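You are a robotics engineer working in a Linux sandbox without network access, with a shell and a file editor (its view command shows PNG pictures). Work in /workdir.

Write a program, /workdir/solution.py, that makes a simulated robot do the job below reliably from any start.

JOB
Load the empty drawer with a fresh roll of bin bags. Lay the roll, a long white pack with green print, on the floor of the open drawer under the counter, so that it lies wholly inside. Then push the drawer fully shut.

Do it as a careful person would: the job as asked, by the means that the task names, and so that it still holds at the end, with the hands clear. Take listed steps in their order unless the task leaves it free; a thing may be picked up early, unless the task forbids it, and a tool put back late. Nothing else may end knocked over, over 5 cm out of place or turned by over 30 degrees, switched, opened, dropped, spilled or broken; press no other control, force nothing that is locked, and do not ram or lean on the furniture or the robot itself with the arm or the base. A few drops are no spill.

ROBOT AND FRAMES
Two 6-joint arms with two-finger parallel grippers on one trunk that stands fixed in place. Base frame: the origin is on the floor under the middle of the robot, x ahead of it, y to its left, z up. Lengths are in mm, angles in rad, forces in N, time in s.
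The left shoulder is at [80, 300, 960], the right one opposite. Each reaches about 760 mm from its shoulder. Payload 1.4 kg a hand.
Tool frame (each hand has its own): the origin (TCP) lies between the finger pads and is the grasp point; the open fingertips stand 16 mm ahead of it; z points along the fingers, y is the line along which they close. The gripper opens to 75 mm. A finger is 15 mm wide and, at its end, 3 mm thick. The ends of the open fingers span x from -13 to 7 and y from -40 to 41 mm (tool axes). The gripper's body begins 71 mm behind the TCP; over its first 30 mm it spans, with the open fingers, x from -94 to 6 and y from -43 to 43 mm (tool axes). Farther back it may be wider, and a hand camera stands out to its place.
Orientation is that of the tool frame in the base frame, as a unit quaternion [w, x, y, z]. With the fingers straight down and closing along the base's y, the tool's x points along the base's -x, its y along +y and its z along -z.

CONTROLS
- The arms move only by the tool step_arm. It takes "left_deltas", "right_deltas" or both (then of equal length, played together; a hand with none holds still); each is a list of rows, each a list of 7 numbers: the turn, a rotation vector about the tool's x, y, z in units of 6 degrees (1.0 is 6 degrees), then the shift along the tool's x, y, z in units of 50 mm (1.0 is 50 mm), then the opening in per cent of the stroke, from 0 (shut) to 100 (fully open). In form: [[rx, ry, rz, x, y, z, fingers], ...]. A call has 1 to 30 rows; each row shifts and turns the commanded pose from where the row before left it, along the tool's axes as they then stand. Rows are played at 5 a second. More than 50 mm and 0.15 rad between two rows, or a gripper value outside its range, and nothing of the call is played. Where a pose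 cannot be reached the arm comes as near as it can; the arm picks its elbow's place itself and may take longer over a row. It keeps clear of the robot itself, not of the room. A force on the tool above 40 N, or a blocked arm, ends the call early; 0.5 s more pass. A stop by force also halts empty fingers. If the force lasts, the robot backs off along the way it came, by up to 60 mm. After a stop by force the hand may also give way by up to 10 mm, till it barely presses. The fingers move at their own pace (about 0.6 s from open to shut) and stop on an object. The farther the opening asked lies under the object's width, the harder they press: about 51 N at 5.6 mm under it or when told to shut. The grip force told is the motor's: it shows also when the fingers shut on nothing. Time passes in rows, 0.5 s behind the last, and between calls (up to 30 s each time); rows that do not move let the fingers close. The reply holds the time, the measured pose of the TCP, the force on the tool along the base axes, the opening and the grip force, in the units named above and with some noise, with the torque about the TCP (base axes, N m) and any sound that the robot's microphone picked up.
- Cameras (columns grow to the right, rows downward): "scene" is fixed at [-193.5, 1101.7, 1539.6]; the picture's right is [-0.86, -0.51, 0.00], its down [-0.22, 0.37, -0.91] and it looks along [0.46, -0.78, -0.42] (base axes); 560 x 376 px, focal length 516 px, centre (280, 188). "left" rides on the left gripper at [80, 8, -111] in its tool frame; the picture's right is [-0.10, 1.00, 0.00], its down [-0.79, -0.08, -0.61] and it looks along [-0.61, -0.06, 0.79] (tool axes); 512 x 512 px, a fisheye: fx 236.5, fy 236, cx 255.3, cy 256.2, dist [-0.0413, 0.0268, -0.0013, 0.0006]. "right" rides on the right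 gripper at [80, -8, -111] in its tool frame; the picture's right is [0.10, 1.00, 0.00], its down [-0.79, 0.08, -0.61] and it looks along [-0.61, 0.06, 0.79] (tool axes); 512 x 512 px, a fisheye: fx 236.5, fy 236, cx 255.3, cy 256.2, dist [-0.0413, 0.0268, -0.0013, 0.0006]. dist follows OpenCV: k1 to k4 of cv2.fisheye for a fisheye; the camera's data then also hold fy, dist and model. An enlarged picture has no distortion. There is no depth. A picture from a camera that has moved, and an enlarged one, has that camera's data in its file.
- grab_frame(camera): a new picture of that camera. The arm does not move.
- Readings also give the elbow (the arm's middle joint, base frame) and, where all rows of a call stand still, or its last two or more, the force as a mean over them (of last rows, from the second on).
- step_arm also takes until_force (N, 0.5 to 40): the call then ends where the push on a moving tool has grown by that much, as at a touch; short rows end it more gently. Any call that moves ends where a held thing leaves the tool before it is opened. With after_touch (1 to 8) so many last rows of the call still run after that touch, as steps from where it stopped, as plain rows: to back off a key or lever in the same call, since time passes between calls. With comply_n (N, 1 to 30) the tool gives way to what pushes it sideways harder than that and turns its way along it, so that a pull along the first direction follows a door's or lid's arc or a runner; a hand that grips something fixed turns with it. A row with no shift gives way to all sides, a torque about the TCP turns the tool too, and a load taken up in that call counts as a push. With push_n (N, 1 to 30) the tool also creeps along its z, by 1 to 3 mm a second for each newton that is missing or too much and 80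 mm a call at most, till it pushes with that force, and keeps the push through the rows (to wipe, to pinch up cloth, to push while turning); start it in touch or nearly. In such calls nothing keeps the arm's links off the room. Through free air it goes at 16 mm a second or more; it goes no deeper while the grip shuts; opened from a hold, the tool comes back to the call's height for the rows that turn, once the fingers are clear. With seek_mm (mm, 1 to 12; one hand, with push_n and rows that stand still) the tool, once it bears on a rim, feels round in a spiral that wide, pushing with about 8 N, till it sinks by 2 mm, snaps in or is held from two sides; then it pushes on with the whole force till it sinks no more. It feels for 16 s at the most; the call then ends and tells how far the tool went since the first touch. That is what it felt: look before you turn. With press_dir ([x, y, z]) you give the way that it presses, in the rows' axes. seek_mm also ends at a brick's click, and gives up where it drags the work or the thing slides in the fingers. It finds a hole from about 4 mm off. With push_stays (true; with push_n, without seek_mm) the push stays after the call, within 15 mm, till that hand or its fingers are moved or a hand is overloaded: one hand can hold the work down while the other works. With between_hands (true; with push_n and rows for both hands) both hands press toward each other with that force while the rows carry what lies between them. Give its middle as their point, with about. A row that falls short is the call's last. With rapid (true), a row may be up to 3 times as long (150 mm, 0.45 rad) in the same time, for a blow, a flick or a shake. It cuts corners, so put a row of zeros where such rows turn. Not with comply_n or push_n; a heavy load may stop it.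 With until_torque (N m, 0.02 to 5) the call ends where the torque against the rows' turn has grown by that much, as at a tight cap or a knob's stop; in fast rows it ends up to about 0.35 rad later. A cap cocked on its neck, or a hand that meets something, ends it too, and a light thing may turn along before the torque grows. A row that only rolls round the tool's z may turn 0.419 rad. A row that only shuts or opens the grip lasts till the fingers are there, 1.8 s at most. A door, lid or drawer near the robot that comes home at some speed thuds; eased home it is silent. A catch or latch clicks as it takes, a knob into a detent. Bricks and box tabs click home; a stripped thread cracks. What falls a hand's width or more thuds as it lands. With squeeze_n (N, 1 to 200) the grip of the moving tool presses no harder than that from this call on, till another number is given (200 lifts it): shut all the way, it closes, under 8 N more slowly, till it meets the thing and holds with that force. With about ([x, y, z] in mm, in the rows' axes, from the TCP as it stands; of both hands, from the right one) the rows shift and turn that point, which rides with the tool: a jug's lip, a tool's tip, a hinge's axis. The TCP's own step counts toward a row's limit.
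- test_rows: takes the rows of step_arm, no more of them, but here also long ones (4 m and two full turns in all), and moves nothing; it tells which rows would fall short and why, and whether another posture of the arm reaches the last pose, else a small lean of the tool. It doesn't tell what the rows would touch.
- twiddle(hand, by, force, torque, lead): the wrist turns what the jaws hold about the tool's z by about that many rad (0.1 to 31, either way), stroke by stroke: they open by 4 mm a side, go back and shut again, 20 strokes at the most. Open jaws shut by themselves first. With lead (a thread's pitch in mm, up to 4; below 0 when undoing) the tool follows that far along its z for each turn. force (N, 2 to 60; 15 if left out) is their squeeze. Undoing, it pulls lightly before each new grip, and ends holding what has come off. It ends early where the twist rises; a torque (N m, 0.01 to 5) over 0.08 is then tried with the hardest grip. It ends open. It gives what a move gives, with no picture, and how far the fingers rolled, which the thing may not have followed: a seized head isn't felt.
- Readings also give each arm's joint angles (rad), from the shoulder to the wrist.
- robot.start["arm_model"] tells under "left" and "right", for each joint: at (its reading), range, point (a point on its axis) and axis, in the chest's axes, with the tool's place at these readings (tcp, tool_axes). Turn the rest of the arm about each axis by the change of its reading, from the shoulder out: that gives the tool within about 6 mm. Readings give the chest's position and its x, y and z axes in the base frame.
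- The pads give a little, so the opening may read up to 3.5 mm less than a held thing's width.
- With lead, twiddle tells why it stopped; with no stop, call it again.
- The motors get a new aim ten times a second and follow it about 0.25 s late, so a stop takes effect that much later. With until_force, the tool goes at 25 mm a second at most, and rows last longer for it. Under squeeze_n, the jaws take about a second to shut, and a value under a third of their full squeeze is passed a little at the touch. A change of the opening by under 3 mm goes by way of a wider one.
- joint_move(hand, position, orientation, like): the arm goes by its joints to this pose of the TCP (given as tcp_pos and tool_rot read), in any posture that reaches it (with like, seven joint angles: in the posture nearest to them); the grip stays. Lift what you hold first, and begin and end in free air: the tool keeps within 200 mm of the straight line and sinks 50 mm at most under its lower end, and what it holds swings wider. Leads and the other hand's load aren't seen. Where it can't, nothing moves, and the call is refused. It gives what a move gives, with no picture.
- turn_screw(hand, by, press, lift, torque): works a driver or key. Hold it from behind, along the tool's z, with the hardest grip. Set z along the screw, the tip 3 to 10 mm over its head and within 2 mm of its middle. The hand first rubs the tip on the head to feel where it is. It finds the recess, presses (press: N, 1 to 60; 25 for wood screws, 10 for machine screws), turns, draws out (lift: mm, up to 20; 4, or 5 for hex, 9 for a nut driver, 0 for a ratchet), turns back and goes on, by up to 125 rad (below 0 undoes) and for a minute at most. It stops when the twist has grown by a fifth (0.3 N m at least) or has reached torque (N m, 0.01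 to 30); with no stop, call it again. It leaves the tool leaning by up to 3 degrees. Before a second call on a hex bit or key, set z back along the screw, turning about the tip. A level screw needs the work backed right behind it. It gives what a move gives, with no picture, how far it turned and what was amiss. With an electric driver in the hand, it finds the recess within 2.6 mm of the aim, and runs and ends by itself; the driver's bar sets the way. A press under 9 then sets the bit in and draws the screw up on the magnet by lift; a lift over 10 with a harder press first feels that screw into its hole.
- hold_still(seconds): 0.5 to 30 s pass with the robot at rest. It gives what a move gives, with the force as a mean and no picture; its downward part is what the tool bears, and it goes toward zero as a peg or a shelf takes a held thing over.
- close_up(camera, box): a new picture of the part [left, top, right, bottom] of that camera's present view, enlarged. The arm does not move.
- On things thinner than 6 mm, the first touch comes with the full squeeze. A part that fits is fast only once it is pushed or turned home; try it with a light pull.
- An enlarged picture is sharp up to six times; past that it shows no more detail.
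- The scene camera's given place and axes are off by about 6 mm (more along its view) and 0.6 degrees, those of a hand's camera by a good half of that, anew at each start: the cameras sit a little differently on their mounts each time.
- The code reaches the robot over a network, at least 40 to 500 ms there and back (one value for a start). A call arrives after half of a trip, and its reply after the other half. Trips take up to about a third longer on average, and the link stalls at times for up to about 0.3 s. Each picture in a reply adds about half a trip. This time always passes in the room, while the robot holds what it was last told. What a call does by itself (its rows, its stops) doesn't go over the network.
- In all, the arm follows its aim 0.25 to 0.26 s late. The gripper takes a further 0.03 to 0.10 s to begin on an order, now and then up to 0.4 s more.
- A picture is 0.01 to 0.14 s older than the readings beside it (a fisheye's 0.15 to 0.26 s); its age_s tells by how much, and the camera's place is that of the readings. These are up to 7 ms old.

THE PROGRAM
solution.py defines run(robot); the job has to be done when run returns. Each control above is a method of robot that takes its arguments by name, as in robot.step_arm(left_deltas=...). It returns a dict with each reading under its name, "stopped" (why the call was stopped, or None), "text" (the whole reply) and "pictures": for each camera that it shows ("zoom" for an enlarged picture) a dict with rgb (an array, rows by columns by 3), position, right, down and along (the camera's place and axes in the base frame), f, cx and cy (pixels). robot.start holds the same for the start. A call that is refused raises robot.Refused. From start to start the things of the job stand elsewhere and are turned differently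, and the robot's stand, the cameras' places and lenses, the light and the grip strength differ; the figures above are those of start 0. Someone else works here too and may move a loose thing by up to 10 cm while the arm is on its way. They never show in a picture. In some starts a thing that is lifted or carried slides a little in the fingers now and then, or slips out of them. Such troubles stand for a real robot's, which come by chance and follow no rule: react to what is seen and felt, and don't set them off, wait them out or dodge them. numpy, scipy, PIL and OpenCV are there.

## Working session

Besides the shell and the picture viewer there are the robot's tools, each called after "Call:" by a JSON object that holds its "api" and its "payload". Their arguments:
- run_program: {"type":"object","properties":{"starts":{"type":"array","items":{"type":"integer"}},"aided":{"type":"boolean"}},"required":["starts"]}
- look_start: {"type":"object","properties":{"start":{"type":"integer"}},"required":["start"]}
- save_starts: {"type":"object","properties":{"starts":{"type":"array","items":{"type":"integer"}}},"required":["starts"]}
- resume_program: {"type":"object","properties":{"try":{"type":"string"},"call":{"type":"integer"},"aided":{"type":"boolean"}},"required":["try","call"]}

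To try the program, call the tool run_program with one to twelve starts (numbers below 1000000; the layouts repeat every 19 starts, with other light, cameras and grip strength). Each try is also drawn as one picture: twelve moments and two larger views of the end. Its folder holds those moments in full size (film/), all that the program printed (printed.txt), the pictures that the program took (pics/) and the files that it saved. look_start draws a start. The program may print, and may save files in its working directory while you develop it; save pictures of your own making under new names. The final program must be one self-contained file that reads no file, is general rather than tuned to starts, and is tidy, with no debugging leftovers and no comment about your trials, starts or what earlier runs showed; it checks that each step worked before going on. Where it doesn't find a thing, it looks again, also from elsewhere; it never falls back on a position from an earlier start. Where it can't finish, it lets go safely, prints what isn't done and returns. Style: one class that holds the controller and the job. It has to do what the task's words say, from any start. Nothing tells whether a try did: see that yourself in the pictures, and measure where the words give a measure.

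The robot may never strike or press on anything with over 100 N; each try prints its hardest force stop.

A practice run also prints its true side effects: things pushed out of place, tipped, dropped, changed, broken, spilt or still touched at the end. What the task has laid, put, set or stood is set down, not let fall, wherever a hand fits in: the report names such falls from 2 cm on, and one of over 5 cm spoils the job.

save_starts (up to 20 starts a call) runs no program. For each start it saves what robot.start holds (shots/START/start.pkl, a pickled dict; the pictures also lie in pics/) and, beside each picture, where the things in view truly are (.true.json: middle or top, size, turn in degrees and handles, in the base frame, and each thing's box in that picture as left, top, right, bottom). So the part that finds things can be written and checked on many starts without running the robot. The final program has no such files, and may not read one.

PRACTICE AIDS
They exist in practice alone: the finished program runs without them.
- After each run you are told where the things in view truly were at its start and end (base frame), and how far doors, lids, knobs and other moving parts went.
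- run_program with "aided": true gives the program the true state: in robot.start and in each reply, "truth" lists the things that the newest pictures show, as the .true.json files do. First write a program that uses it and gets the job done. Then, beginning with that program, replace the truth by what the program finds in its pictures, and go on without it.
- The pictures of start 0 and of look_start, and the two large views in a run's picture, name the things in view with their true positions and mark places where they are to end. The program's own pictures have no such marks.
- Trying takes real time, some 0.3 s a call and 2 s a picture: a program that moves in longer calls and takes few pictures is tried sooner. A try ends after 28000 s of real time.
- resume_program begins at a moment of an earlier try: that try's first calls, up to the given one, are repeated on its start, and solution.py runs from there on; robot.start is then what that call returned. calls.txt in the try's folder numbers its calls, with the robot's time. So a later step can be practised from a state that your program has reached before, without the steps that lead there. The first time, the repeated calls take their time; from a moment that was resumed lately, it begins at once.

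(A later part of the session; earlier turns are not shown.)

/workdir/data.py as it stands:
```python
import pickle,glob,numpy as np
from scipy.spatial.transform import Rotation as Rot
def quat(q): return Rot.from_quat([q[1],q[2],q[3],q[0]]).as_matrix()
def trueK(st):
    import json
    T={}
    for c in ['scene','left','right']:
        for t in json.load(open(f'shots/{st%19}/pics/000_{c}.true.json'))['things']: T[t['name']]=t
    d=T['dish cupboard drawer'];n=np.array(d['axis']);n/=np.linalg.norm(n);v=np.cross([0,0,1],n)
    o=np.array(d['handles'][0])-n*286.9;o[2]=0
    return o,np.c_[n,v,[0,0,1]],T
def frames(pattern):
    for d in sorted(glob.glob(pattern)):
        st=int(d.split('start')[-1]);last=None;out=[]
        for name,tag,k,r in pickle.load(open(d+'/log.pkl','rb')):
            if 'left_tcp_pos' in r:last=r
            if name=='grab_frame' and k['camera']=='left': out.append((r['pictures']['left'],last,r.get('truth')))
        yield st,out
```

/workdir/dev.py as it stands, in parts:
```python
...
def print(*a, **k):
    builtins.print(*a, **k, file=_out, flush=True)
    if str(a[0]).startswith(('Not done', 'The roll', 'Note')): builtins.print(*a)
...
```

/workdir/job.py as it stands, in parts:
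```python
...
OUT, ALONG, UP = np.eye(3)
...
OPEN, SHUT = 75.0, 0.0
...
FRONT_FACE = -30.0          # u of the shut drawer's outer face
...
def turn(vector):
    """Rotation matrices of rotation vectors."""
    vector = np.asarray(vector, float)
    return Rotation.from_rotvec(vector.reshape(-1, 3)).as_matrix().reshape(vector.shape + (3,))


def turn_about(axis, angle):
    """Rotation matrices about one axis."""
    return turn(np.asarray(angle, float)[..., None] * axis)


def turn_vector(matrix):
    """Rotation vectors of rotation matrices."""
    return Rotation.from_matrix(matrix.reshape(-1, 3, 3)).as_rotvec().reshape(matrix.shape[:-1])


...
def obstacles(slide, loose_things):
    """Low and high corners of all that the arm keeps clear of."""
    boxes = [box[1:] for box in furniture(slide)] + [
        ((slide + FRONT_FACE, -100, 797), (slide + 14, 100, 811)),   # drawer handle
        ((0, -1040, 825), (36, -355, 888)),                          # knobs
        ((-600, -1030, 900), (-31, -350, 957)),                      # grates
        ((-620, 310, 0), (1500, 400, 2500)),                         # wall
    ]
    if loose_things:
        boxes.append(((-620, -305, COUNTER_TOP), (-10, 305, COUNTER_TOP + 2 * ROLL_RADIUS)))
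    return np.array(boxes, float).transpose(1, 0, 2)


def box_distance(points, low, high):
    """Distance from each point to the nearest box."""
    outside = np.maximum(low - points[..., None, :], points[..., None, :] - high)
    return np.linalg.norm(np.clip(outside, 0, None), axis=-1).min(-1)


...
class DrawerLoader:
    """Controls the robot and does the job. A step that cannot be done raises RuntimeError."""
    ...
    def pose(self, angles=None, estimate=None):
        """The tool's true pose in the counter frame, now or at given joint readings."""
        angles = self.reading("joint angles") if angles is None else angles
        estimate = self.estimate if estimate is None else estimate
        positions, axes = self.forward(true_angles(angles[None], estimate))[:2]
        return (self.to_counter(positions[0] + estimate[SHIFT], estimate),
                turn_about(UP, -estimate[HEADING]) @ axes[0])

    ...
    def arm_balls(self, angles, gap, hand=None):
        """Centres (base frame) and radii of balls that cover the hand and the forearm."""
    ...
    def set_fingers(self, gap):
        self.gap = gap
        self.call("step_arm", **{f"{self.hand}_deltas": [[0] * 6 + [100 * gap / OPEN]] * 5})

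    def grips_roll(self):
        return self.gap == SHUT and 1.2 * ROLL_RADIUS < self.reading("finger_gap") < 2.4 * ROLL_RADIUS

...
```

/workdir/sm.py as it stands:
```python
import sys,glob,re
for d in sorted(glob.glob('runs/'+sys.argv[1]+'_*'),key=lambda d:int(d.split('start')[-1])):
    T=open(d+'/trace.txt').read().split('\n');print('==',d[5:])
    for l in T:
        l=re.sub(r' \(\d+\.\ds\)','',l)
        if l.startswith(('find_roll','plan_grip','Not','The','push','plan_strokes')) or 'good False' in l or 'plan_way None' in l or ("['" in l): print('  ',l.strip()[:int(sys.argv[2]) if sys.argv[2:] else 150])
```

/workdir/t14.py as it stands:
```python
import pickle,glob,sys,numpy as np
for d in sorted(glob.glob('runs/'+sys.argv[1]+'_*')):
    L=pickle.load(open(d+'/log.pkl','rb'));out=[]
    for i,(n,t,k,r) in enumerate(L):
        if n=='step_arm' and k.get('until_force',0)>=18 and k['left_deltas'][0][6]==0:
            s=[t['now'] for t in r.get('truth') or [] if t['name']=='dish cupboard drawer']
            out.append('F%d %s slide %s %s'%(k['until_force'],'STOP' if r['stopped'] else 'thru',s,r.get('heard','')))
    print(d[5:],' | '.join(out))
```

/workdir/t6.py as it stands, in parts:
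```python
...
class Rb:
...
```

Call:
{"api": "run_program", "payload": {"starts": [6,7,8,10,12,14,16,18], "aided": true}}

```text
start 6: the program ran to its end; ended at 129 s after 43 calls; force stops 0; side effects: none; picture: runs/007_start6/film.png
truly, at the start (base frame, mm): roll of trash bags middle [540.0, 287.0, 937.0], turned -39.0 degrees; dish cupboard drawer inside top [578.0, 240.0, 768.0], turned -45.0 degrees; dish cupboard drawer middle [531.0, 193.0, 786.0], slid to 280.0 (shut 0.0, open 475.0); gas range front right knob middle [276.0, 484.0, 856.0], turned to 0.0 degrees (shut 0.0, open 160.0); gas range back right knob middle [205.0, 555.0, 856.0], turned to 0.0 degrees (shut 0.0, open 160.0); front right burner cap middle [324.0, 666.0, 935.0], turned -45.0 degrees; serving spoon middle [604.0, 485.0, 921.0], turned 45.0 degrees; wooden spoon middle [675.0, 443.0, 918.0], turned 43.0 degrees
truly, at the end (base frame, mm): dish cupboard drawer middle [729.0, 391.0, 786.0], slid to -0.0 (shut 0.0, open 475.0); gas range front right knob middle [276.0, 484.0, 856.0], turned to 0.0 degrees (shut 0.0, open 160.0); gas range back right knob middle [205.0, 555.0, 856.0], turned to 0.0 degrees (shut 0.0, open 160.0); serving spoon middle [604.0, 485.0, 921.0], turned 45.0 degrees; wooden spoon middle [675.0, 443.0, 918.0], turned 43.0 degrees; front right burner cap middle [324.0, 666.0, 935.0], turned -45.0 degrees; trivet middle [774.0, 259.0, 919.0], turned -45.0 degrees
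truly, parts that move: dish cupboard drawer slides from 0 (shut) to 475 (open) mm: 280 at the start, -0 to 280 on the way, -0 at the end; gas range front right knob turns from 0 (shut) to 160 (open) degrees: 0 at the start, 0 to 0 on the way, 0 at the end; gas range back right knob turns from 0 (shut) to 160 (open) degrees: 0 at the start, 0 to 0 on the way, 0 at the end; dish cupboard door turns from 0 (shut) to 94 (open) degrees: 0 at the start, 0 to 0 on the way, 0 at the end
The roll lies in the drawer, and the drawer is shut.

start 7: the program ran to its end; ended at 131 s after 44 calls; force stops 0; side effects: none; picture: runs/007_start7/film.png
truly, at the start (base frame, mm): roll of trash bags middle [476.0, 378.0, 937.0], turned -45.0 degrees; dish cupboard drawer inside top [578.0, 240.0, 768.0], turned -45.0 degrees; dish cupboard drawer middle [531.0, 193.0, 786.0], slid to 280.0 (shut 0.0, open 475.0); gas range back right knob middle [205.0, 555.0, 856.0], turned to 0.0 degrees (shut 0.0, open 160.0); gas range front right knob middle [276.0, 484.0, 856.0], turned to 0.0 degrees (shut 0.0, open 160.0); front right burner cap middle [324.0, 666.0, 935.0], turned -45.0 degrees; gas range oven dial middle [64.0, 696.0, 856.0], turned to 0.0 degrees (shut 0.0, open 230.0); right range grate middle [406.0, 801.0, 934.0], turned -45.0 degrees; serving spoon middle [537.0, 552.0, 921.0], turned 45.0 degrees; wooden spoon middle [607.0, 510.0, 918.0], turned 43.0 degrees
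truly, at the end (base frame, mm): dish cupboard drawer middle [729.0, 391.0, 786.0], slid to -0.0 (shut 0.0, open 475.0); gas range front right knob middle [276.0, 484.0, 856.0], turned to 0.0 degrees (shut 0.0, open 160.0); trivet middle [706.0, 326.0, 919.0], turned -45.0 degrees; wooden spoon middle [607.0, 510.0, 918.0], turned 43.0 degrees; lid middle [728.0, 135.0, 1004.0], turned -45.0 degrees; gas range back right knob middle [205.0, 555.0, 856.0], turned to 0.0 degrees (shut 0.0, open 160.0); serving spoon middle [537.0, 552.0, 921.0], turned 45.0 degrees; cumin jar middle [728.0, 135.0, 960.0], turned -45.0 degrees; front right burner cap middle [324.0, 666.0, 935.0], turned -45.0 degrees
truly, parts that move: dish cupboard drawer slides from 0 (shut) to 475 (open) mm: 280 at the start, -0 to 280 on the way, -0 at the end; gas range back right knob turns from 0 (shut) to 160 (open) degrees: 0 at the start, 0 to 0 on the way, 0 at the end; gas range front right knob turns from 0 (shut) to 160 (open) degrees: 0 at the start, 0 to 0 on the way, 0 at the end; gas range oven dial turns from 0 (shut) to 230 (open) degrees: 0 at the start, 0 to 0 on the way, 0 at the end; dish cupboard door turns from 0 (shut) to 94 (open) degrees: 0 at the start, 0 to 0 on the way, 0 at the end
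The roll lies in the drawer, and the drawer is shut.

start 8: the program ran to its end; ended at 101 s after 34 calls; force stops 0; side effects: none; picture: runs/007_start8/film.png
truly, at the start (base frame, mm): roll of trash bags middle [566.0, 274.0, 937.0], turned -46.0 degrees; dish cupboard drawer inside top [613.0, 204.0, 768.0], turned -45.0 degrees; dish cupboard drawer middle [566.0, 158.0, 786.0], slid to 280.0 (shut 0.0, open 475.0); gas range front right knob middle [311.0, 449.0, 856.0], turned to 0.0 degrees (shut 0.0, open 160.0); gas range back right knob middle [241.0, 519.0, 856.0], turned to 0.0 degrees (shut 0.0, open 160.0); front right burner cap middle [359.0, 631.0, 935.0], turned -45.0 degrees; serving spoon middle [594.0, 495.0, 921.0], turned 45.0 degrees; wooden spoon middle [665.0, 453.0, 918.0], turned 43.0 degrees; gas range oven dial middle [99.0, 661.0, 856.0], turned to 0.0 degrees (shut 0.0, open 230.0)
truly, at the end (base frame, mm): roll of trash bags middle [722.0, 350.0, 794.0], turned -45.0 degrees; dish cupboard drawer inside top [811.0, 402.0, 768.0], turned -45.0 degrees; dish cupboard drawer middle [764.0, 356.0, 786.0], slid to -0.0 (shut 0.0, open 475.0); gas range front right knob middle [311.0, 449.0, 856.0], turned to 0.0 degrees (shut 0.0, open 160.0); trivet middle [764.0, 269.0, 919.0], turned -45.0 degrees; wooden spoon middle [665.0, 453.0, 918.0], turned 43.0 degrees; gas range back right knob middle [241.0, 519.0, 856.0], turned to 0.0 degrees (shut 0.0, open 160.0); serving spoon middle [594.0, 495.0, 921.0], turned 45.0 degrees; lid middle [785.0, 78.0, 1004.0], turned -45.0 degrees; front right burner cap middle [359.0, 631.0, 935.0], turned -45.0 degrees; cumin jar middle [785.0, 78.0, 960.0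], turned -45.0 degrees
truly, parts that move: dish cupboard drawer slides from 0 (shut) to 475 (open) mm: 280 at the start, -0 to 280 on the way, -0 at the end; gas range front right knob turns from 0 (shut) to 160 (open) degrees: 0 at the start, 0 to 0 on the way, 0 at the end; gas range back right knob turns from 0 (shut) to 160 (open) degrees: 0 at the start, 0 to 0 on the way, 0 at the end; gas range oven dial turns from 0 (shut) to 230 (open) degrees: 0 at the start, 0 to 0 on the way, 0 at the end; dish cupboard door turns from 0 (shut) to 94 (open) degrees: 0 at the start, 0 to 0 on the way, 0 at the end
The roll lies in the drawer, and the drawer is shut.

start 10: the program ran to its end; ended at 138 s after 48 calls; force stops 0; side effects: none; picture: runs/007_start10/film.png
truly, at the start (base frame, mm): roll of trash bags middle [603.0, 233.0, 937.0], turned 135.0 degrees; dish cupboard drawer inside top [578.0, 240.0, 768.0], turned -45.0 degrees; dish cupboard drawer middle [531.0, 193.0, 786.0], slid to 280.0 (shut 0.0, open 475.0); gas range front right knob middle [276.0, 484.0, 856.0], turned to 0.0 degrees (shut 0.0, open 160.0); serving spoon middle [601.0, 488.0, 921.0], turned 45.0 degrees; wooden spoon middle [672.0, 445.0, 918.0], turned 43.0 degrees
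truly, at the end (base frame, mm): dish cupboard drawer middle [729.0, 391.0, 786.0], slid to -0.0 (shut 0.0, open 475.0); serving spoon middle [601.0, 488.0, 921.0], turned 45.0 degrees; wooden spoon middle [672.0, 445.0, 918.0], turned 43.0 degrees; trivet middle [771.0, 262.0, 919.0], turned -45.0 degrees
truly, parts that move: dish cupboard drawer slides from 0 (shut) to 475 (open) mm: 280 at the start, -0 to 280 on the way, -0 at the end; gas range front right knob turns from 0 (shut) to 160 (open) degrees: 0 at the start, 0 to 0 on the way, 0 at the end; dish cupboard door turns from 0 (shut) to 94 (open) degrees: 0 at the start, 0 to 0 on the way, 0 at the end
The roll lies in the drawer, and the drawer is shut.

start 12: the program ran to its end; ended at 115 s after 34 calls; force stops 0; side effects: none; picture: runs/007_start12/film.png
truly, at the start (base frame, mm): roll of trash bags middle [575.0, 350.0, 937.0], turned -45.0 degrees; dish cupboard drawer inside top [684.0, 204.0, 768.0], turned -45.0 degrees; dish cupboard drawer middle [637.0, 158.0, 786.0], slid to 280.0 (shut 0.0, open 475.0); gas range back right knob middle [311.0, 519.0, 856.0], turned to 0.0 degrees (shut 0.0, open 160.0); gas range oven dial middle [170.0, 661.0, 856.0], turned to 0.0 degrees (shut 0.0, open 230.0); gas range front right knob middle [382.0, 449.0, 856.0], turned to 0.0 degrees (shut 0.0, open 160.0); front right burner cap middle [430.0, 631.0, 935.0], turned -45.0 degrees; right range grate middle [512.0, 766.0, 934.0], turned -45.0 degrees; serving spoon middle [636.0, 524.0, 921.0], turned 45.0 degrees; frying pan middle [71.0, 989.0, 998.0], turned -45.0 degrees; gas range door middle [188.0, 679.0, 508.0], turned to -0.0 degrees (shut 0.0, open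 88.0)
truly, at the end (base frame, mm): dish cupboard drawer middle [835.0, 356.0, 786.0], slid to -0.0 (shut 0.0, open 475.0); gas range front right knob middle [382.0, 449.0, 856.0], turned to 0.0 degrees (shut 0.0, open 160.0); trivet middle [805.0, 298.0, 919.0], turned -45.0 degrees; lid middle [827.0, 107.0, 1004.0], turned -45.0 degrees; gas range back right knob middle [311.0, 519.0, 856.0], turned to 0.0 degrees (shut 0.0, open 160.0); wooden spoon middle [706.0, 482.0, 918.0], turned 43.0 degrees; cumin jar middle [827.0, 107.0, 960.0], turned -45.0 degrees; serving spoon middle [636.0, 524.0, 921.0], turned 45.0 degrees; front right burner cap middle [430.0, 631.0, 935.0], turned -45.0 degrees
truly, parts that move: dish cupboard drawer slides from 0 (shut) to 475 (open) mm: 280 at the start, -0 to 280.1 on the way, -0 at the end; gas range back right knob turns from 0 (shut) to 160 (open) degrees: 0 at the start, 0 to 0 on the way, 0 at the end; gas range oven dial turns from 0 (shut) to 230 (open) degrees: 0 at the start, 0 to 0 on the way, 0 at the end; gas range front right knob turns from 0 (shut) to 160 (open) degrees: 0 at the start, 0 to 0 on the way, 0 at the end; gas range door turns from 0 (shut) to 88 (open) degrees: -0 at the start, -0 to -0 on the way, -0 at the end; dish cupboard door turns from 0 (shut) to 94 (open) degrees: 0 at the start, 0 to 0 on the way, 0 at the end
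The roll lies in the drawer, and the drawer is shut.

start 14: the program ran to its end; ended at 141 s after 46 calls; force stops 0; side effects: none; picture: runs/007_start14/film.png
truly, at the start (base frame, mm): roll of trash bags middle [552.0, 303.0, 937.0], turned -45.0 degrees; dish cupboard drawer middle [602.0, 122.0, 786.0], slid to 280.0 (shut 0.0, open 475.0); gas range front right knob middle [347.0, 413.0, 856.0], turned to 0.0 degrees (shut 0.0, open 160.0); gas range back right knob middle [276.0, 484.0, 856.0], turned to 0.0 degrees (shut 0.0, open 160.0); front right burner cap middle [395.0, 595.0, 935.0], turned -45.0 degrees; serving spoon middle [612.0, 477.0, 921.0], turned 45.0 degrees; wooden spoon middle [683.0, 434.0, 918.0], turned 43.0 degrees
truly, at the end (base frame, mm): dish cupboard drawer middle [800.0, 320.0, 786.0], slid to -0.0 (shut 0.0, open 475.0); gas range front right knob middle [347.0, 413.0, 856.0], turned to 0.0 degrees (shut 0.0, open 160.0); trivet middle [782.0, 250.0, 919.0], turned -45.0 degrees; wooden spoon middle [683.0, 434.0, 918.0], turned 43.0 degrees; lid middle [803.0, 59.0, 1004.0], turned -45.0 degrees; serving spoon middle [612.0, 477.0, 921.0], turned 45.0 degrees; cumin jar middle [803.0, 59.0, 960.0], turned -45.0 degrees; front right burner cap middle [395.0, 595.0, 935.0], turned -45.0 degrees; gas range back right knob middle [276.0, 484.0, 856.0], turned to 0.0 degrees (shut 0.0, open 160.0)
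truly, parts that move: dish cupboard drawer slides from 0 (shut) to 475 (open) mm: 280 at the start, -0 to 280 on the way, -0 at the end; gas range front right knob turns from 0 (shut) to 160 (open) degrees: 0 at the start, 0 to 0 on the way, 0 at the end; gas range back right knob turns from 0 (shut) to 160 (open) degrees: 0 at the start, 0 to 0 on the way, 0 at the end; dish cupboard door turns from 0 (shut) to 94 (open) degrees: 0 at the start, 0 to 0 on the way, 0 at the end
The roll lies in the drawer, and the drawer is shut.

start 16: the program ran to its end; ended at 122 s after 39 calls; force stops 0; side effects: none; picture: runs/007_start16/film.png
truly, at the start (base frame, mm): roll of trash bags middle [523.0, 291.0, 937.0], turned 137.0 degrees; dish cupboard drawer inside top [648.0, 169.0, 768.0], turned -45.0 degrees; dish cupboard drawer middle [602.0, 122.0, 786.0], slid to 280.0 (shut 0.0, open 475.0); gas range front right knob middle [347.0, 413.0, 856.0], turned to 0.0 degrees (shut 0.0, open 160.0); gas range back right knob middle [276.0, 484.0, 856.0], turned to 0.0 degrees (shut 0.0, open 160.0); front right burner cap middle [395.0, 595.0, 935.0], turned -45.0 degrees; gas range oven dial middle [135.0, 625.0, 856.0], turned to 0.0 degrees (shut 0.0, open 230.0); serving spoon middle [588.0, 501.0, 921.0], turned 45.0 degrees; wooden spoon middle [658.0, 459.0, 918.0], turned 43.0 degrees
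truly, at the end (base frame, mm): dish cupboard drawer middle [800.0, 320.0, 786.0], slid to -0.0 (shut 0.0, open 475.0); gas range front right knob middle [347.0, 413.0, 856.0], turned to 0.0 degrees (shut 0.0, open 160.0); lid middle [779.0, 84.0, 1004.0], turned -45.0 degrees; trivet middle [757.0, 275.0, 919.0], turned -45.0 degrees; cumin jar middle [779.0, 84.0, 960.0], turned -45.0 degrees; wooden spoon middle [658.0, 459.0, 918.0], turned 43.0 degrees; serving spoon middle [588.0, 501.0, 921.0], turned 45.0 degrees; front right burner cap middle [395.0, 595.0, 935.0], turned -45.0 degrees; gas range back right knob middle [276.0, 484.0, 856.0], turned to 0.0 degrees (shut 0.0, open 160.0)
truly, parts that move: dish cupboard drawer slides from 0 (shut) to 475 (open) mm: 280 at the start, -0 to 280 on the way, -0 at the end; gas range front right knob turns from 0 (shut) to 160 (open) degrees: 0 at the start, 0 to 0 on the way, 0 at the end; gas range back right knob turns from 0 (shut) to 160 (open) degrees: 0 at the start, 0 to 0 on the way, 0 at the end; gas range oven dial turns from 0 (shut) to 230 (open) degrees: 0 at the start, 0 to 0 on the way, 0 at the end; dish cupboard door turns from 0 (shut) to 94 (open) degrees: 0 at the start, 0 to 0 on the way, 0 at the end
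The roll lies in the drawer, and the drawer is shut.

start 18: the program ran to its end; ended at 154 s after 57 calls; force stops 0; side effects: none; picture: runs/007_start18/film.png
truly, at the start (base frame, mm): roll of trash bags middle [548.0, 306.0, 937.0], turned -45.0 degrees; dish cupboard drawer inside top [648.0, 169.0, 768.0], turned -45.0 degrees; dish cupboard drawer middle [602.0, 122.0, 786.0], slid to 280.0 (shut 0.0, open 475.0); gas range front right knob middle [347.0, 413.0, 856.0], turned to 0.0 degrees (shut 0.0, open 160.0); gas range back right knob middle [276.0, 484.0, 856.0], turned to 0.0 degrees (shut 0.0, open 160.0); front right burner cap middle [395.0, 595.0, 935.0], turned -45.0 degrees; gas range oven dial middle [135.0, 625.0, 856.0], turned to 0.0 degrees (shut 0.0, open 230.0); serving spoon middle [609.0, 480.0, 921.0], turned 45.0 degrees; wooden spoon middle [680.0, 438.0, 918.0], turned 43.0 degrees
truly, at the end (base frame, mm): dish cupboard drawer middle [800.0, 320.0, 786.0], slid to -0.0 (shut 0.0, open 475.0); trivet middle [779.0, 254.0, 919.0], turned -45.0 degrees; lid middle [800.0, 63.0, 1004.0], turned -45.0 degrees; gas range front right knob middle [347.0, 413.0, 856.0], turned to 0.0 degrees (shut 0.0, open 160.0); cumin jar middle [800.0, 63.0, 960.0], turned -45.0 degrees; wooden spoon middle [680.0, 438.0, 918.0], turned 43.0 degrees; serving spoon middle [609.0, 480.0, 921.0], turned 45.0 degrees; gas range back right knob middle [276.0, 484.0, 856.0], turned to 0.0 degrees (shut 0.0, open 160.0); front right burner cap middle [395.0, 595.0, 935.0], turned -45.0 degrees
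truly, parts that move: dish cupboard drawer slides from 0 (shut) to 475 (open) mm: 280 at the start, -0 to 280 on the way, -0 at the end; gas range front right knob turns from 0 (shut) to 160 (open) degrees: 0 at the start, 0 to 0 on the way, 0 at the end; gas range back right knob turns from 0 (shut) to 160 (open) degrees: 0 at the start, 0 to 0 on the way, 0 at the end; gas range oven dial turns from 0 (shut) to 230 (open) degrees: 0 at the start, 0 to 0 on the way, 0 at the end; dish cupboard door turns from 0 (shut) to 94 (open) degrees: 0 at the start, 0 to 0 on the way, 0 at the end
The roll lies in the drawer, and the drawer is shut.
```

```bash
cd /workdir; python3 sm.py 007 125; python3 t14.py 007
```

```text
== 007_start6
   find_roll [-29.6 -58.6 937. ] head 173.6 score 0.94 | true [-31. -60. 937.] head 174.0 tilt 2
   plan_grip [-1. 26. -7.  0.]
   find_roll [-33.9 -58.4 937. ] head 174.6 score 0.87 | true [-31. -60. 937.] head 174.0 tilt 2
   find_roll [-33.4 -58.6 937. ] head 174.7 score 0.76 | true [-31. -60. 937.] head 174.0 tilt 2
   #19 step n=10 t=46.5 K [100.  -29.5 792.9] F [0.7, 0.0, 0.2] gap 49.7 {'until_force': 8} ['stopped in row 8 (left hand): the 
   find_roll [101.3 -33.2 795. ] head 179.9 score 0.83 | true [103. -34. 794.] head 180.0 tilt 2
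   plan_strokes [([-18.0, -73.0, 855.0], [-0.82, 0.0, -0.57], 65, 19.5)]
   push (np.False_, 'xy 558 217 head 224.6 slide 75.7 wrist [-0.  -2.   4.3] shift [-0.7 -0.1 -3.1] | true 561 223 slide 75')
   plan_strokes [([-15.0, -163.0, 787.0], [-0.94, 0.0, -0.34], 0, 24.2)]
   #39 step n=14 t=108.8 K [ -12.2 -165.   788.8] F [0.0, 0.9, -3.6] gap 0.0 {'until_force': 18} ['heard: click', 'stopped in ro
   push (np.True_, 'xy 559 218 head 224.8 slide 0.0 wrist [ 0.1 -1.9  4.2] shift [-1.6 -0.8 -1. ] | true 561 223 slide -0')
   The roll lies in the drawer, and the drawer is shut.
== 007_start7
   find_roll [ -50.2 -169.4  937. ] head 0.2 score 0.94 | true [ -50. -170.  937.] head 180.0 tilt 2
   plan_grip [-1. 26. -7.  0.]
   find_roll [ -52.3 -170.3  937. ] head 0.6 score 0.95 | true [ -50. -170.  937.] head 180.0 tilt 2
   find_roll [ -50.2 -169.4  937. ] head 2.5 score 0.87 | true [ -50. -170.  937.] head 180.0 tilt 2
   #20 step n=11 t=49.1 K [ 95.2 -25.6 796.7] F [-3.3, 0.1, -1.2] gap 49.4 {'until_force': 8} ['stopped in row 9 (left hand): th
   find_roll [ 93.1 -26.2 795. ] head 0.2 score 0.81 | true [ 91. -25. 794.] head 180.0 tilt 2
   plan_strokes [([-18.0, -72.0, 856.0], [-0.82, 0.0, -0.57], 65, 19.9)]
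   push (np.False_, 'xy 562 224 head 224.7 slide 75.8 wrist [-1.3 -1.2 -1.8] shift [-1.3  0.1 -1.3] | true 560 222 slide 71')
   plan_strokes [([-15.0, -163.0, 787.0], [-0.94, 0.0, -0.34], 0, 24.2)]
   #40 step n=13 t=110.5 K [ -12.5 -167.1  789.8] F [-1.9, 1.0, -1.5] gap 0.0 {'until_force': 18} ['heard: click', 'stopped in r
   push (np.True_, 'xy 562 224 head 224.6 slide 0.0 wrist [-1.1 -1.1 -2.2] shift [-1.3 -0.9  0.7] | true 561 223 slide -0')
   The roll lies in the drawer, and the drawer is shut.
== 007_start8
   find_roll [-40.  -85.2 937. ] head 0.2 score 0.93 | true [-40. -83. 937.] head 1.0 tilt 2
   plan_grip [ -1.  26. -14.   0.]
   find_roll [-42.8 -87.4 937. ] head 1.3 score 0.94 | true [-40. -83. 937.] head 1.0 tilt 2
   find_roll [-42.8 -87.9 937. ] head 2.0 score 0.89 | true [-40. -83. 937.] head 1.0 tilt 2
   #19 step n=10 t=43.7 K [ 76.4 -27.1 798.1] F [2.1, -1.4, -0.9] gap 49.2 {'until_force': 8} ['stopped in row 9 (left hand): th
   find_roll [ 77.1 -29.4 795. ] head 0.5 score 0.78 | true [ 77. -26. 794.] head 180.0 tilt 2
   plan_strokes [([-19.0, -157.0, 791.0], [-0.77, -0.28, -0.57], 0, 20.1)]
   #30 step n=30 t=80.7 K [ -15.5 -162.4  788.9] F [0.3, 0.3, 0.9] gap 0.0 {'until_force': 18} ['heard: click', 'stopped in row 
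   push (np.True_, 'xy 606 190 head 225.7 slide 0.0 wrist [-1.5  2.   3.9] shift [-0.1 -0.7 -0.4] | true 596 187 slide -0')
   The roll lies in the drawer, and the drawer is shut.
== 007_start10
   find_roll [-37.2  23.3 937. ] head 179.7 score 0.92 | true [-37.  23. 937.] head 0.0 tilt 2
   plan_grip [ -1.  26. -14.   0.]
   find_roll [-54.   80.2 937. ] head 179.7 score 0.91 | true [-51.  81. 937.] head 0.0 tilt 2
   find_roll [-54.   79.6 937. ] head 179.3 score 0.91 | true [-51.  81. 937.] head 0.0 tilt 2
   plan_grip [ -1.  40. -14.   0.]
   find_roll [-53.8  78.3 937. ] head 179.2 score 0.90 | true [-51.  81. 937.] head 0.0 tilt 2
   find_roll [-54.1  78.5 937. ] head 178.1 score 0.82 | true [-51.  81. 937.] head 0.0 tilt 2
   #24 step n=10 t=58.4 K [ 78.5  64.4 799.3] F [0.1, 0.1, -0.7] gap 49.3 {'until_force': 8} ['stopped in row 9 (left hand): the
   find_roll [ 78.3  64.9 795. ] head 179.7 score 0.82 | true [ 80.  66. 794.] head 1.0 tilt 2
   plan_strokes [([-18.0, -73.0, 855.0], [-0.82, 0.0, -0.57], 65, 19.5)]
   push (np.False_, 'xy 549 218 head 224.6 slide 73.0 wrist [ 2.7 -1.6 -1.4] shift [-0.4  0.3 -3.5] | true 561 223 slide 73')
   plan_strokes [([-15.0, -163.0, 787.0], [-0.94, 0.0, -0.34], 0, 24.2)]
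   #44 step n=14 t=117.7 K [ -14.1 -165.5  790. ] F [-1.5, -0.6, 1.8] gap 0.1 {'until_force': 18} ['heard: click', 'stopped in r
   push (np.True_, 'xy 548 219 head 224.8 slide 0.0 wrist [ 2.6 -1.6 -1.6] shift [-0.1 -1.5 -0.4] | true 561 223 slide -0')
   The roll lies in the drawer, and the drawer is shut.
== 007_start12
   find_roll [ -52.9 -183.2  937. ] head 176.8 score 0.92 | true [ -50. -180.  937.] head 180.0 tilt 2
   plan_grip [ -1.  19. -14.   0.]
   find_roll [ -54.3 -180.1  937. ] head 179.2 score 0.92 | true [ -50. -180.  937.] head 180.0 tilt 2
   find_roll [ -52.1 -178.9  937. ] head 0.0 score 0.88 | true [ -50. -180.  937.] head 180.0 tilt 2
   #19 step n=10 t=49.8 K [ 95.1 -57.6 797.2] F [-6.0, 0.3, 0.0] gap 49.4 {'until_force': 8} ['stopped in row 9 (left hand): the
   find_roll [ 94.3 -57.1 795. ] head 0.0 score 0.78 | true [ 92. -52. 794.] head 180.0 tilt 2
   plan_strokes [([-15.0, -163.0, 787.0], [-0.94, 0.0, -0.34], 0, 24.2)]
   #30 step n=30 t=92.5 K [ -18.5 -165.6  784.7] F [0.9, -0.9, 0.0] gap 0.0 {'until_force': 18} ['heard: click', 'stopped in row
   push (np.True_, 'xy 655 188 head 225.2 slide 0.0 wrist [ 1.  -0.3  1.4] shift [ 1.7 -3.  -3.2] | true 667 187 slide -0')
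   The roll lies in the drawer, and the drawer is shut.
== 007_start14
   find_roll [ -50.1 -165.1  937. ] head 177.4 score 0.90 | true [ -50. -163.  937.] head 180.0 tilt 2
   plan_grip [ 1. 26. -7.  0.]
   find_roll [ -29.9 -109.3  937. ] head 178.8 score 0.86 | true [ -28. -107.  937.] head 178.0 tilt 2
   find_roll [ -30.1 -108.5  937. ] head 178.8 score 0.86 | true [ -28. -107.  937.] head 178.0 tilt 2
   plan_grip [-1. 26. -7.  0.]
   find_roll [ -32.1 -108.2  937. ] head 178.9 score 0.85 | true [ -28. -107.  937.] head 178.0 tilt 2
   find_roll [ -31.9 -108.9  937. ] head 178.9 score 0.80 | true [ -28. -107.  937.] head 178.0 tilt 2
   #24 step n=10 t=62.9 K [100.4 -23.2 794.9] F [3.3, -1.2, -2.2] gap 49.7 {'until_force': 8} ['stopped in row 9 (left hand): th
   find_roll [103.4 -29.5 795. ] head 0.3 score 0.82 | true [104. -28. 794.] head 180.0 tilt 2
   plan_strokes [([-18.0, -142.0, 856.0], [-0.82, 0.0, -0.57], 65, 19.9)]
   push (np.False_, 'xy 627 144 head 224.5 slide 74.5 wrist [ 1.1 -0.8  4. ] shift [ 1.2  0.4 -2.2] | true 631 152 slide 74')
   plan_strokes [([-15.0, -223.0, 787.0], [-0.94, 0.0, -0.34], 0, 24.3)]
   #42 step n=14 t=120.1 K [ -13.8 -227.8  790.4] F [0.5, -1.5, -0.2] gap 0.0 {'until_force': 18} ['heard: click', 'stopped in r
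   push (np.True_, 'xy 628 145 head 224.6 slide 0.0 wrist [ 1.  -0.6  4. ] shift [-0.6 -0.5  0.6] | true 631 152 slide -0')
   The roll lies in the drawer, and the drawer is shut.
== 007_start16
   find_roll [ -21.9 -178.   937. ] head 177.3 score 0.89 | true [ -21. -175.  937.] head 178.0 tilt 2
   plan_grip [-1. 26. -7.  0.]
   find_roll [ -46.3 -106.9  937. ] head 176.9 score 0.90 | true [ -42. -105.  937.] head 177.0 tilt 2
   find_roll [ -46.3 -106.4  937. ] head 176.8 score 0.90 | true [ -42. -105.  937.] head 177.0 tilt 2
   plan_grip [ -1.  26. -14.   0.]
   find_roll [ -45.8 -106.2  937. ] head 176.8 score 0.92 | true [ -42. -105.  937.] head 177.0 tilt 2
   find_roll [ -44.8 -106.6  937. ] head 177.0 score 0.86 | true [ -42. -105.  937.] head 177.0 tilt 2
   #24 step n=11 t=60.9 K [ 77.8 -30.7 798.7] F [-5.0, 1.8, 0.1] gap 49.7 {'until_force': 8} ['stopped in row 9 (left hand): the
   find_roll [ 78.5 -31.  795. ] head 0.0 score 0.80 | true [ 77. -29. 794.] head 0.0 tilt 2
   plan_strokes [([-18.0, -163.0, 790.0], [-0.82, 0.0, -0.57], 0, 20.4)]
   #35 step n=30 t=102.1 K [ -18.1 -164.6  782.8] F [-0.4, -1.2, -0.6] gap 0.0 {'until_force': 18} ['heard: click', 'stopped in 
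   push (np.True_, 'xy 631 146 head 224.8 slide 0.0 wrist [-0.6 -1.3  0.2] shift [ 2.1 -0.9 -5. ] | true 631 152 slide -0')
   The roll lies in the drawer, and the drawer is shut.
== 007_start18
   find_roll [ -51.7 -170.7  937. ] head 178.1 score 0.91 | true [ -50. -168.  937.] head 180.0 tilt 2
   plan_grip [-1. 26. -7.  0.]
   find_roll [ -50.8 -170.2  937. ] head 0.4 score 0.93 | true [ -50. -168.  937.] head 180.0 tilt 2
   find_roll [ -49.5 -168.9  937. ] head 0.8 score 0.90 | true [ -50. -168.  937.] head 180.0 tilt 2
   #16 step n=4 t=36.2 K [ -51.7 -167.1  984.8] F [-0.2, 0.1, 0.4] gap 0.0  ['stopped in row 4 (left hand): the held thing left 
   find_roll [ -48.8 -172.3  937. ] head 1.1 score 0.95 | true [ -47. -173.  937.] head 1.0 tilt 2
   plan_grip [-1. 26. -7.  0.]
   find_roll [ -48.6 -173.5  937. ] head 0.7 score 0.93 | true [ -47. -173.  937.] head 1.0 tilt 2
   find_roll [ -47.9 -172.6  937. ] head 1.3 score 0.89 | true [ -47. -173.  937.] head 1.0 tilt 2
   #33 step n=10 t=75.0 K [ 96.7 -31.8 802.5] F [1.4, -1.2, 0.4] gap 49.6 {'until_force': 8} ['stopped in row 7 (left hand): the
   #34 step n=7 t=77.5 K [ 95.  -26.4 802.1] F [0.3, 0.1, 0.3] gap 49.6 {'until_force': 12} ['stopped in row 7 (left hand): the 
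   find_roll [ 94.2 -21.1 795. ] head 0.6 score 0.84 | true [ 93. -21. 794.] head 180.0 tilt 2
   plan_strokes [([-18.0, -142.0, 856.0], [-0.82, 0.0, -0.57], 65, 19.9)]
   push (np.False_, 'xy 622 150 head 225.3 slide 75.2 wrist [3.9 0.3 0. ] shift [ 3.  -0.  -0.1] | true 631 152 slide 73')
   plan_strokes [([-15.0, -223.0, 787.0], [-0.94, 0.0, -0.34], 0, 24.3)]
   #53 step n=14 t=134.2 K [ -11.9 -225.2  787.1] F [-0.3, -1.7, 0.0] gap 0.0 {'until_force': 18} ['heard: click', 'stopped in r
   push (np.True_, 'xy 623 151 head 225.4 slide 0.0 wrist [ 3.8  0.4 -0.1] shift [ 1.3 -1.7  2.2] | true 631 152 slide -0')
   The roll lies in the drawer, and the drawer is shut.
007_start10 F18 thru slide [73.3]  | F18 STOP slide [-0.0] click
007_start12 F18 STOP slide [-0.0] click
007_start14 F18 thru slide [73.8]  | F18 STOP slide [-0.0] click
007_start16 F18 STOP slide [-0.0] click
007_start18 F18 thru slide [72.6]  | F18 STOP slide [-0.0] click
007_start6 F18 thru slide [74.6]  | F18 STOP slide [-0.0] click
007_start7 F18 thru slide [71.3]  | F18 STOP slide [-0.0] click
007_start8 F18 STOP slide [-0.0] click
```

```bash
cd /workdir && export OMP_NUM_THREADS=1 OPENBLAS_NUM_THREADS=1 && cat > t20.py <<'E'
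# least distance of the arm to loose things and the door handle, from the logs
from t6 import *
import glob
for d in sorted(sum((glob.glob('runs/'+p) for p in sys.argv[1:]),[]),key=lambda d:int(d.split('start')[-1])%19):
    st=int(d.split('start')[-1]);o,K,T=trueK(st);r=Rb();r.start=pickle.load(open(f'shots/{st%19}/start.pkl','rb'));j=DrawerLoader(r)
    L=pickle.load(open(d+'/log.pkl','rb'));Q=[];T={}
    for n,t,k,rep in L:
        for x in rep.get('truth') or []: T[x['name']]=x
        if 'left_joint angles' in rep: Q.append(rep['left_joint angles'])
    Q=np.array(Q);W=np.linspace(Q[:-1],Q[1:],12,axis=1).reshape(-1,7);c,rad=j.arm_balls(W,40);c=(c-o)@K
    out=[]
    for n,x in T.items():
        if n in('cumin jar','trivet','wooden spoon','serving spoon') or 'glass' in n:
            p=(np.array(x['centre'])-o)@K;s=np.array(x['size']);a=np.radians(x['yaw']);A=K.T@turn_about(UP,a)
            if n=='cumin jar': s=s+[0,0,20]
            dist=box_distance((c-p)@A,-s[None]/2,s[None]/2)-rad
            out.append('%s %s %.0f'%(n.split()[0],p[:2].round(),dist.min()))
        if n=='dish cupboard door':
            p=(np.array(x['handles'][0])-o)@K;dist=box_distance(c,p[None]-[40,8,100],p[None]+[8,8,100])-rad;out.append('handle %s %.0f'%(p.round(),dist.min()))
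    print(d[5:],' | '.join(sorted(out)))
print({n:x.get('size') for n,x in T.items()})
E
python3 t20.py '00[4-7]_*'
```

```text
004_start0 cumin [-56. 207.] 193 | handle [  7. 243. 610.] 270 | serving [-216. -223.] 62 | trivet [-176.   58.] 85 | wooden [-236. -142.] 23
005_start1 cumin [-57. 164.] 173 | handle [  7. 243. 610.] 293 | serving [-217. -266.] 43 | trivet [-176.   13.] 81 | wooden [-237. -186.] 5
006_start2 cumin [-55. 204.] 81 | handle [  7. 243. 610.] 70 | serving [-215. -226.] 49 | trivet [-176.   54.] 50 | wooden [-236. -146.] 47
005_start2 cumin [-55. 204.] 218 | serving [-215. -226.] 45 | trivet [-176.   54.] 89 | wooden [-236. -146.] 19
005_start3 cumin [-56. 284.] 262 | handle [  7. 243. 610.] 289 | serving [-216. -146.] 29 | trivet [-176.  134.] 156 | wooden [-236.  -66.] 80
006_start4 cumin [-56. 203.] 59 | handle [  7. 243. 610.] 78 | serving [-216. -227.] 14 | trivet [-176.   52.] 97 | wooden [-236. -148.] 33
005_start5 cumin [-56. 149.] 152 | handle [  7. 243. 610.] 283 | serving [-216. -281.] 35 | trivet [-176.   -1.] 79 | wooden [-236. -202.] 6
007_start6 cumin [-56. 275.] 245 | handle [  7. 243. 610.] 268 | serving [-216. -155.] 63 | trivet [-176.  125.] 83 | wooden [-236.  -75.] 22
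007_start7 cumin [-56. 180.] 163 | handle [  7. 243. 610.] 266 | serving [-216. -250.] 37 | trivet [-176.   30.] 55 | wooden [-236. -170.] 1
007_start8 cumin [-57. 211.] 183 | handle [  7. 243. 610.] 259 | serving [-217. -219.] 58 | trivet [-177.   61.] 39 | wooden [-237. -139.] 42
006_start9 cumin [-86. 241.] 232 | handle [  7. 243. 610.] 262 | serving [-246. -189.] 102 | trivet [-205.   91.] 74 | wooden [-265. -110.] 76
007_start10 cumin [-56. 271.] 144 | handle [  7. 243. 610.] 187 | serving [-216. -159.] 69 | trivet [-176.  121.] 18 | wooden [-236.  -78.] 49
006_start11 cumin [-103.  241.] 224 | handle [  8. 244. 610.] 216 | serving [-263. -189.] 100 | trivet [-223.   91.] 89 | wooden [-283. -109.] 77
005_start11 cumin [-103.  241.] 267 | serving [-263. -189.] 94 | trivet [-223.   91.] 93 | wooden [-283. -109.] 76
007_start12 cumin [-57. 170.] 182 | handle [  7. 243. 610.] 298 | serving [-217. -260.] 39 | trivet [-176.   19.] 89 | wooden [-236. -181.] 7
005_start13 cumin [-56. 194.] 230 | handle [  7. 243. 610.] 325 | serving [-216. -236.] 12 | trivet [-176.   44.] 138 | wooden [-236. -156.] 38
007_start14 cumin [-55. 187.] 175 | handle [  7. 243. 610.] 261 | serving [-216. -244.] 68 | trivet [-176.   37.] 45 | wooden [-236. -163.] 51
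006_start15 cumin [-86. 241.] 224 | handle [  7. 243. 610.] 277 | serving [-246. -190.] 36 | trivet [-206.   91.] 124 | wooden [-266. -109.] 52
007_start16 cumin [-56. 152.] 141 | handle [  7. 243. 610.] 269 | serving [-216. -278.] 76 | trivet [-176.    1.] 20 | wooden [-236. -199.] 70
006_start17 cumin [-56. 182.] 158 | handle [  7. 243. 610.] 283 | serving [-216. -248.] 48 | trivet [-176.   32.] 66 | wooden [-236. -168.] 10
007_start18 cumin [-56. 182.] 168 | handle [  7. 243. 610.] 257 | serving [-216. -248.] 47 | trivet [-176.   32.] 59 | wooden [-236. -168.] 10
{'roll of trash bags': [190.0, 50.0, 53.0], 'dish cupboard drawer inside': [471.0, 486.0], 'dish cupboard drawer': None, 'gas range front right knob': None, 'gas range back right knob': None, 'front right burner cap': [88.0, 86.0, 8.0], 'gas range oven dial': None, 'serving spoon': [268.0, 57.0, 21.0], 'wooden spoon': [299.0, 48.0, 16.0], 'trivet': [180.0, 180.0, 18.0], 'lid': [39.0, 39.0, 18.0], 'cumin jar': [43.0, 43.0, 100.0], 'right range grate': [329.0, 533.0, 42.0], 'dish cupboard door': None}
```

View /workdir/runs/007_start18/film.png

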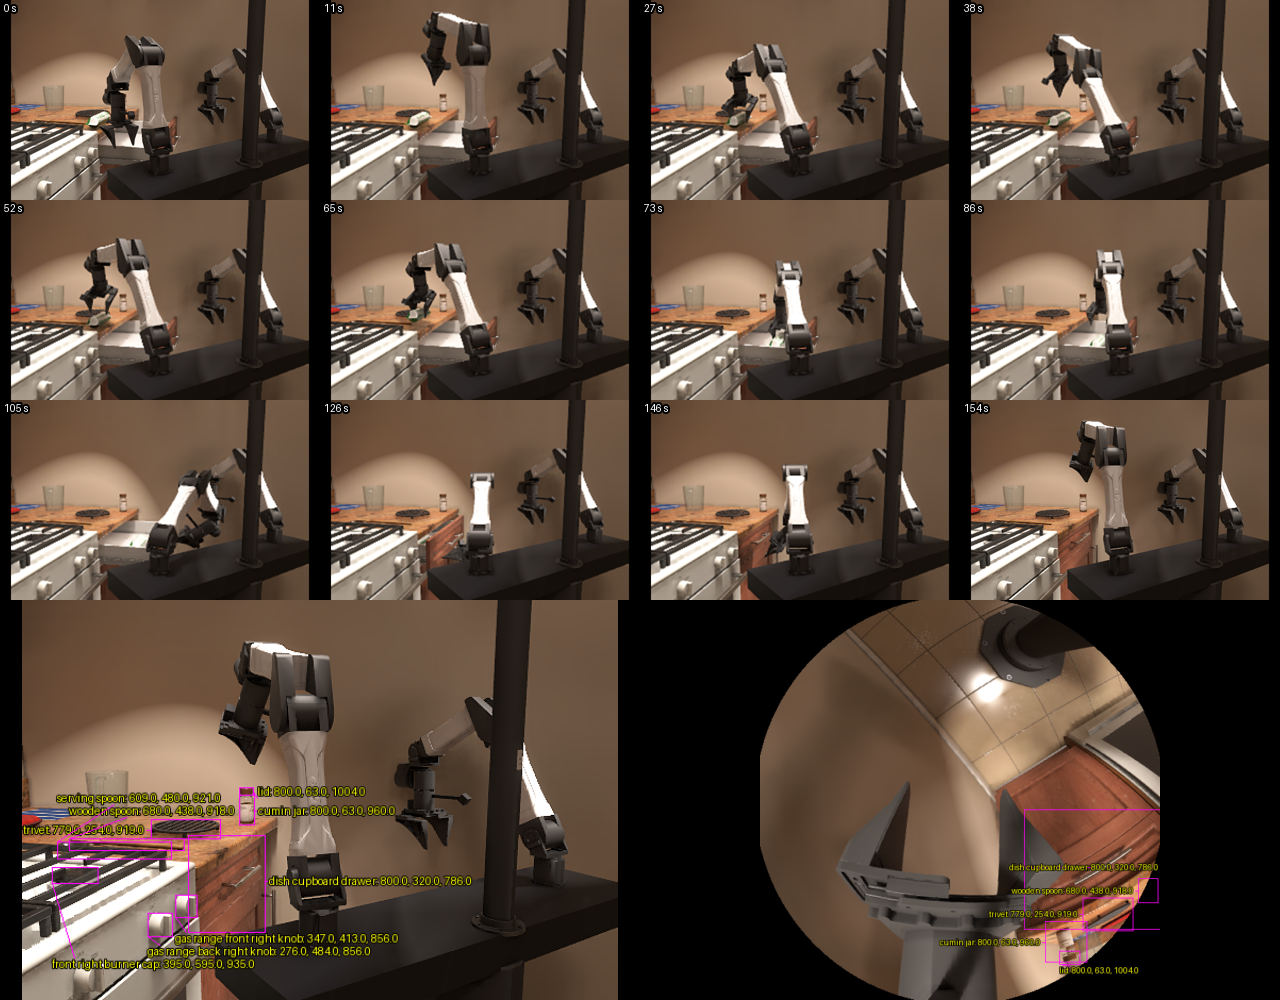

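```bash
cd /workdir && python3 - <<'E'
s=open('job.py').read()
a='''        ((0, -1040, 825), (36, -355, 888)),                          # knobs
'''
assert a in s
s=s.replace(a,'''        ((FRONT_FACE, 233, 510), (15, 253, 710)),                    # door handle
'''+a)
open('job.py','w').write(s)
E
cat > inject.py <<'E'


# ---------------- fault injection (practice only) ----------------
import os
_n = int(os.getcwd().split('start')[-1]) if 'start' in os.getcwd() else -1
_mode = _n // 1900
_state = dict(done=False, blind=0)
print('inject', os.getcwd(), _mode)
_glide = DrawerLoader.glide
def _drop_glide(self, position, axes, step=20.0, **o):
    if _mode in (1, 2, 3) and not _state['done'] and self.grips_roll() and position[0] > 35 and position[2] > 940:
        _state['done'] = True
        p, R = self.pose()
        share = 1.0 if _mode == 1 else np.clip(((12 if _mode == 2 else -5) - p[0]) / (position[0] - p[0]), 0, 1)
        _glide(self, p + share * (position - p), R @ turn(share * turn_vector(R.T @ axes)), step)
        self.set_fingers(OPEN); self.set_fingers(SHUT); print('Note: injected drop')
        return False
    return _glide(self, position, axes, step, **o)
DrawerLoader.glide = _drop_glide
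_find = DrawerLoader.find_roll
def _blind_find(self, view):
    r = _find(self, view); _state['blind'] += 1
    if _mode == 4 and (_state['blind'] <= 4 or 8 <= _state['blind'] <= 11): print('blinded'); return None
    return r
DrawerLoader.find_roll = _blind_find
_search = DrawerLoader.search_furniture
def _blind_search(self, view):
    r = _search(self, view); _state['s'] = _state.get('s', 0) + 1
    return None if _mode == 5 and _state['s'] <= 2 or _mode == 6 and _state['s'] <= 3 else r
DrawerLoader.search_furniture = _blind_search
E
cat job.py dev.py inject.py > solution.py; python3 -c "import solution"; rm -f trace.txt; echo $((1900+0)) $((1900+11)) $((3800+5)) $((5700+13)) $((7600+2)) $((9500+1)) $((11400+8))
```

```text
1900 1911 3805 5713 7602 9501 11408
```

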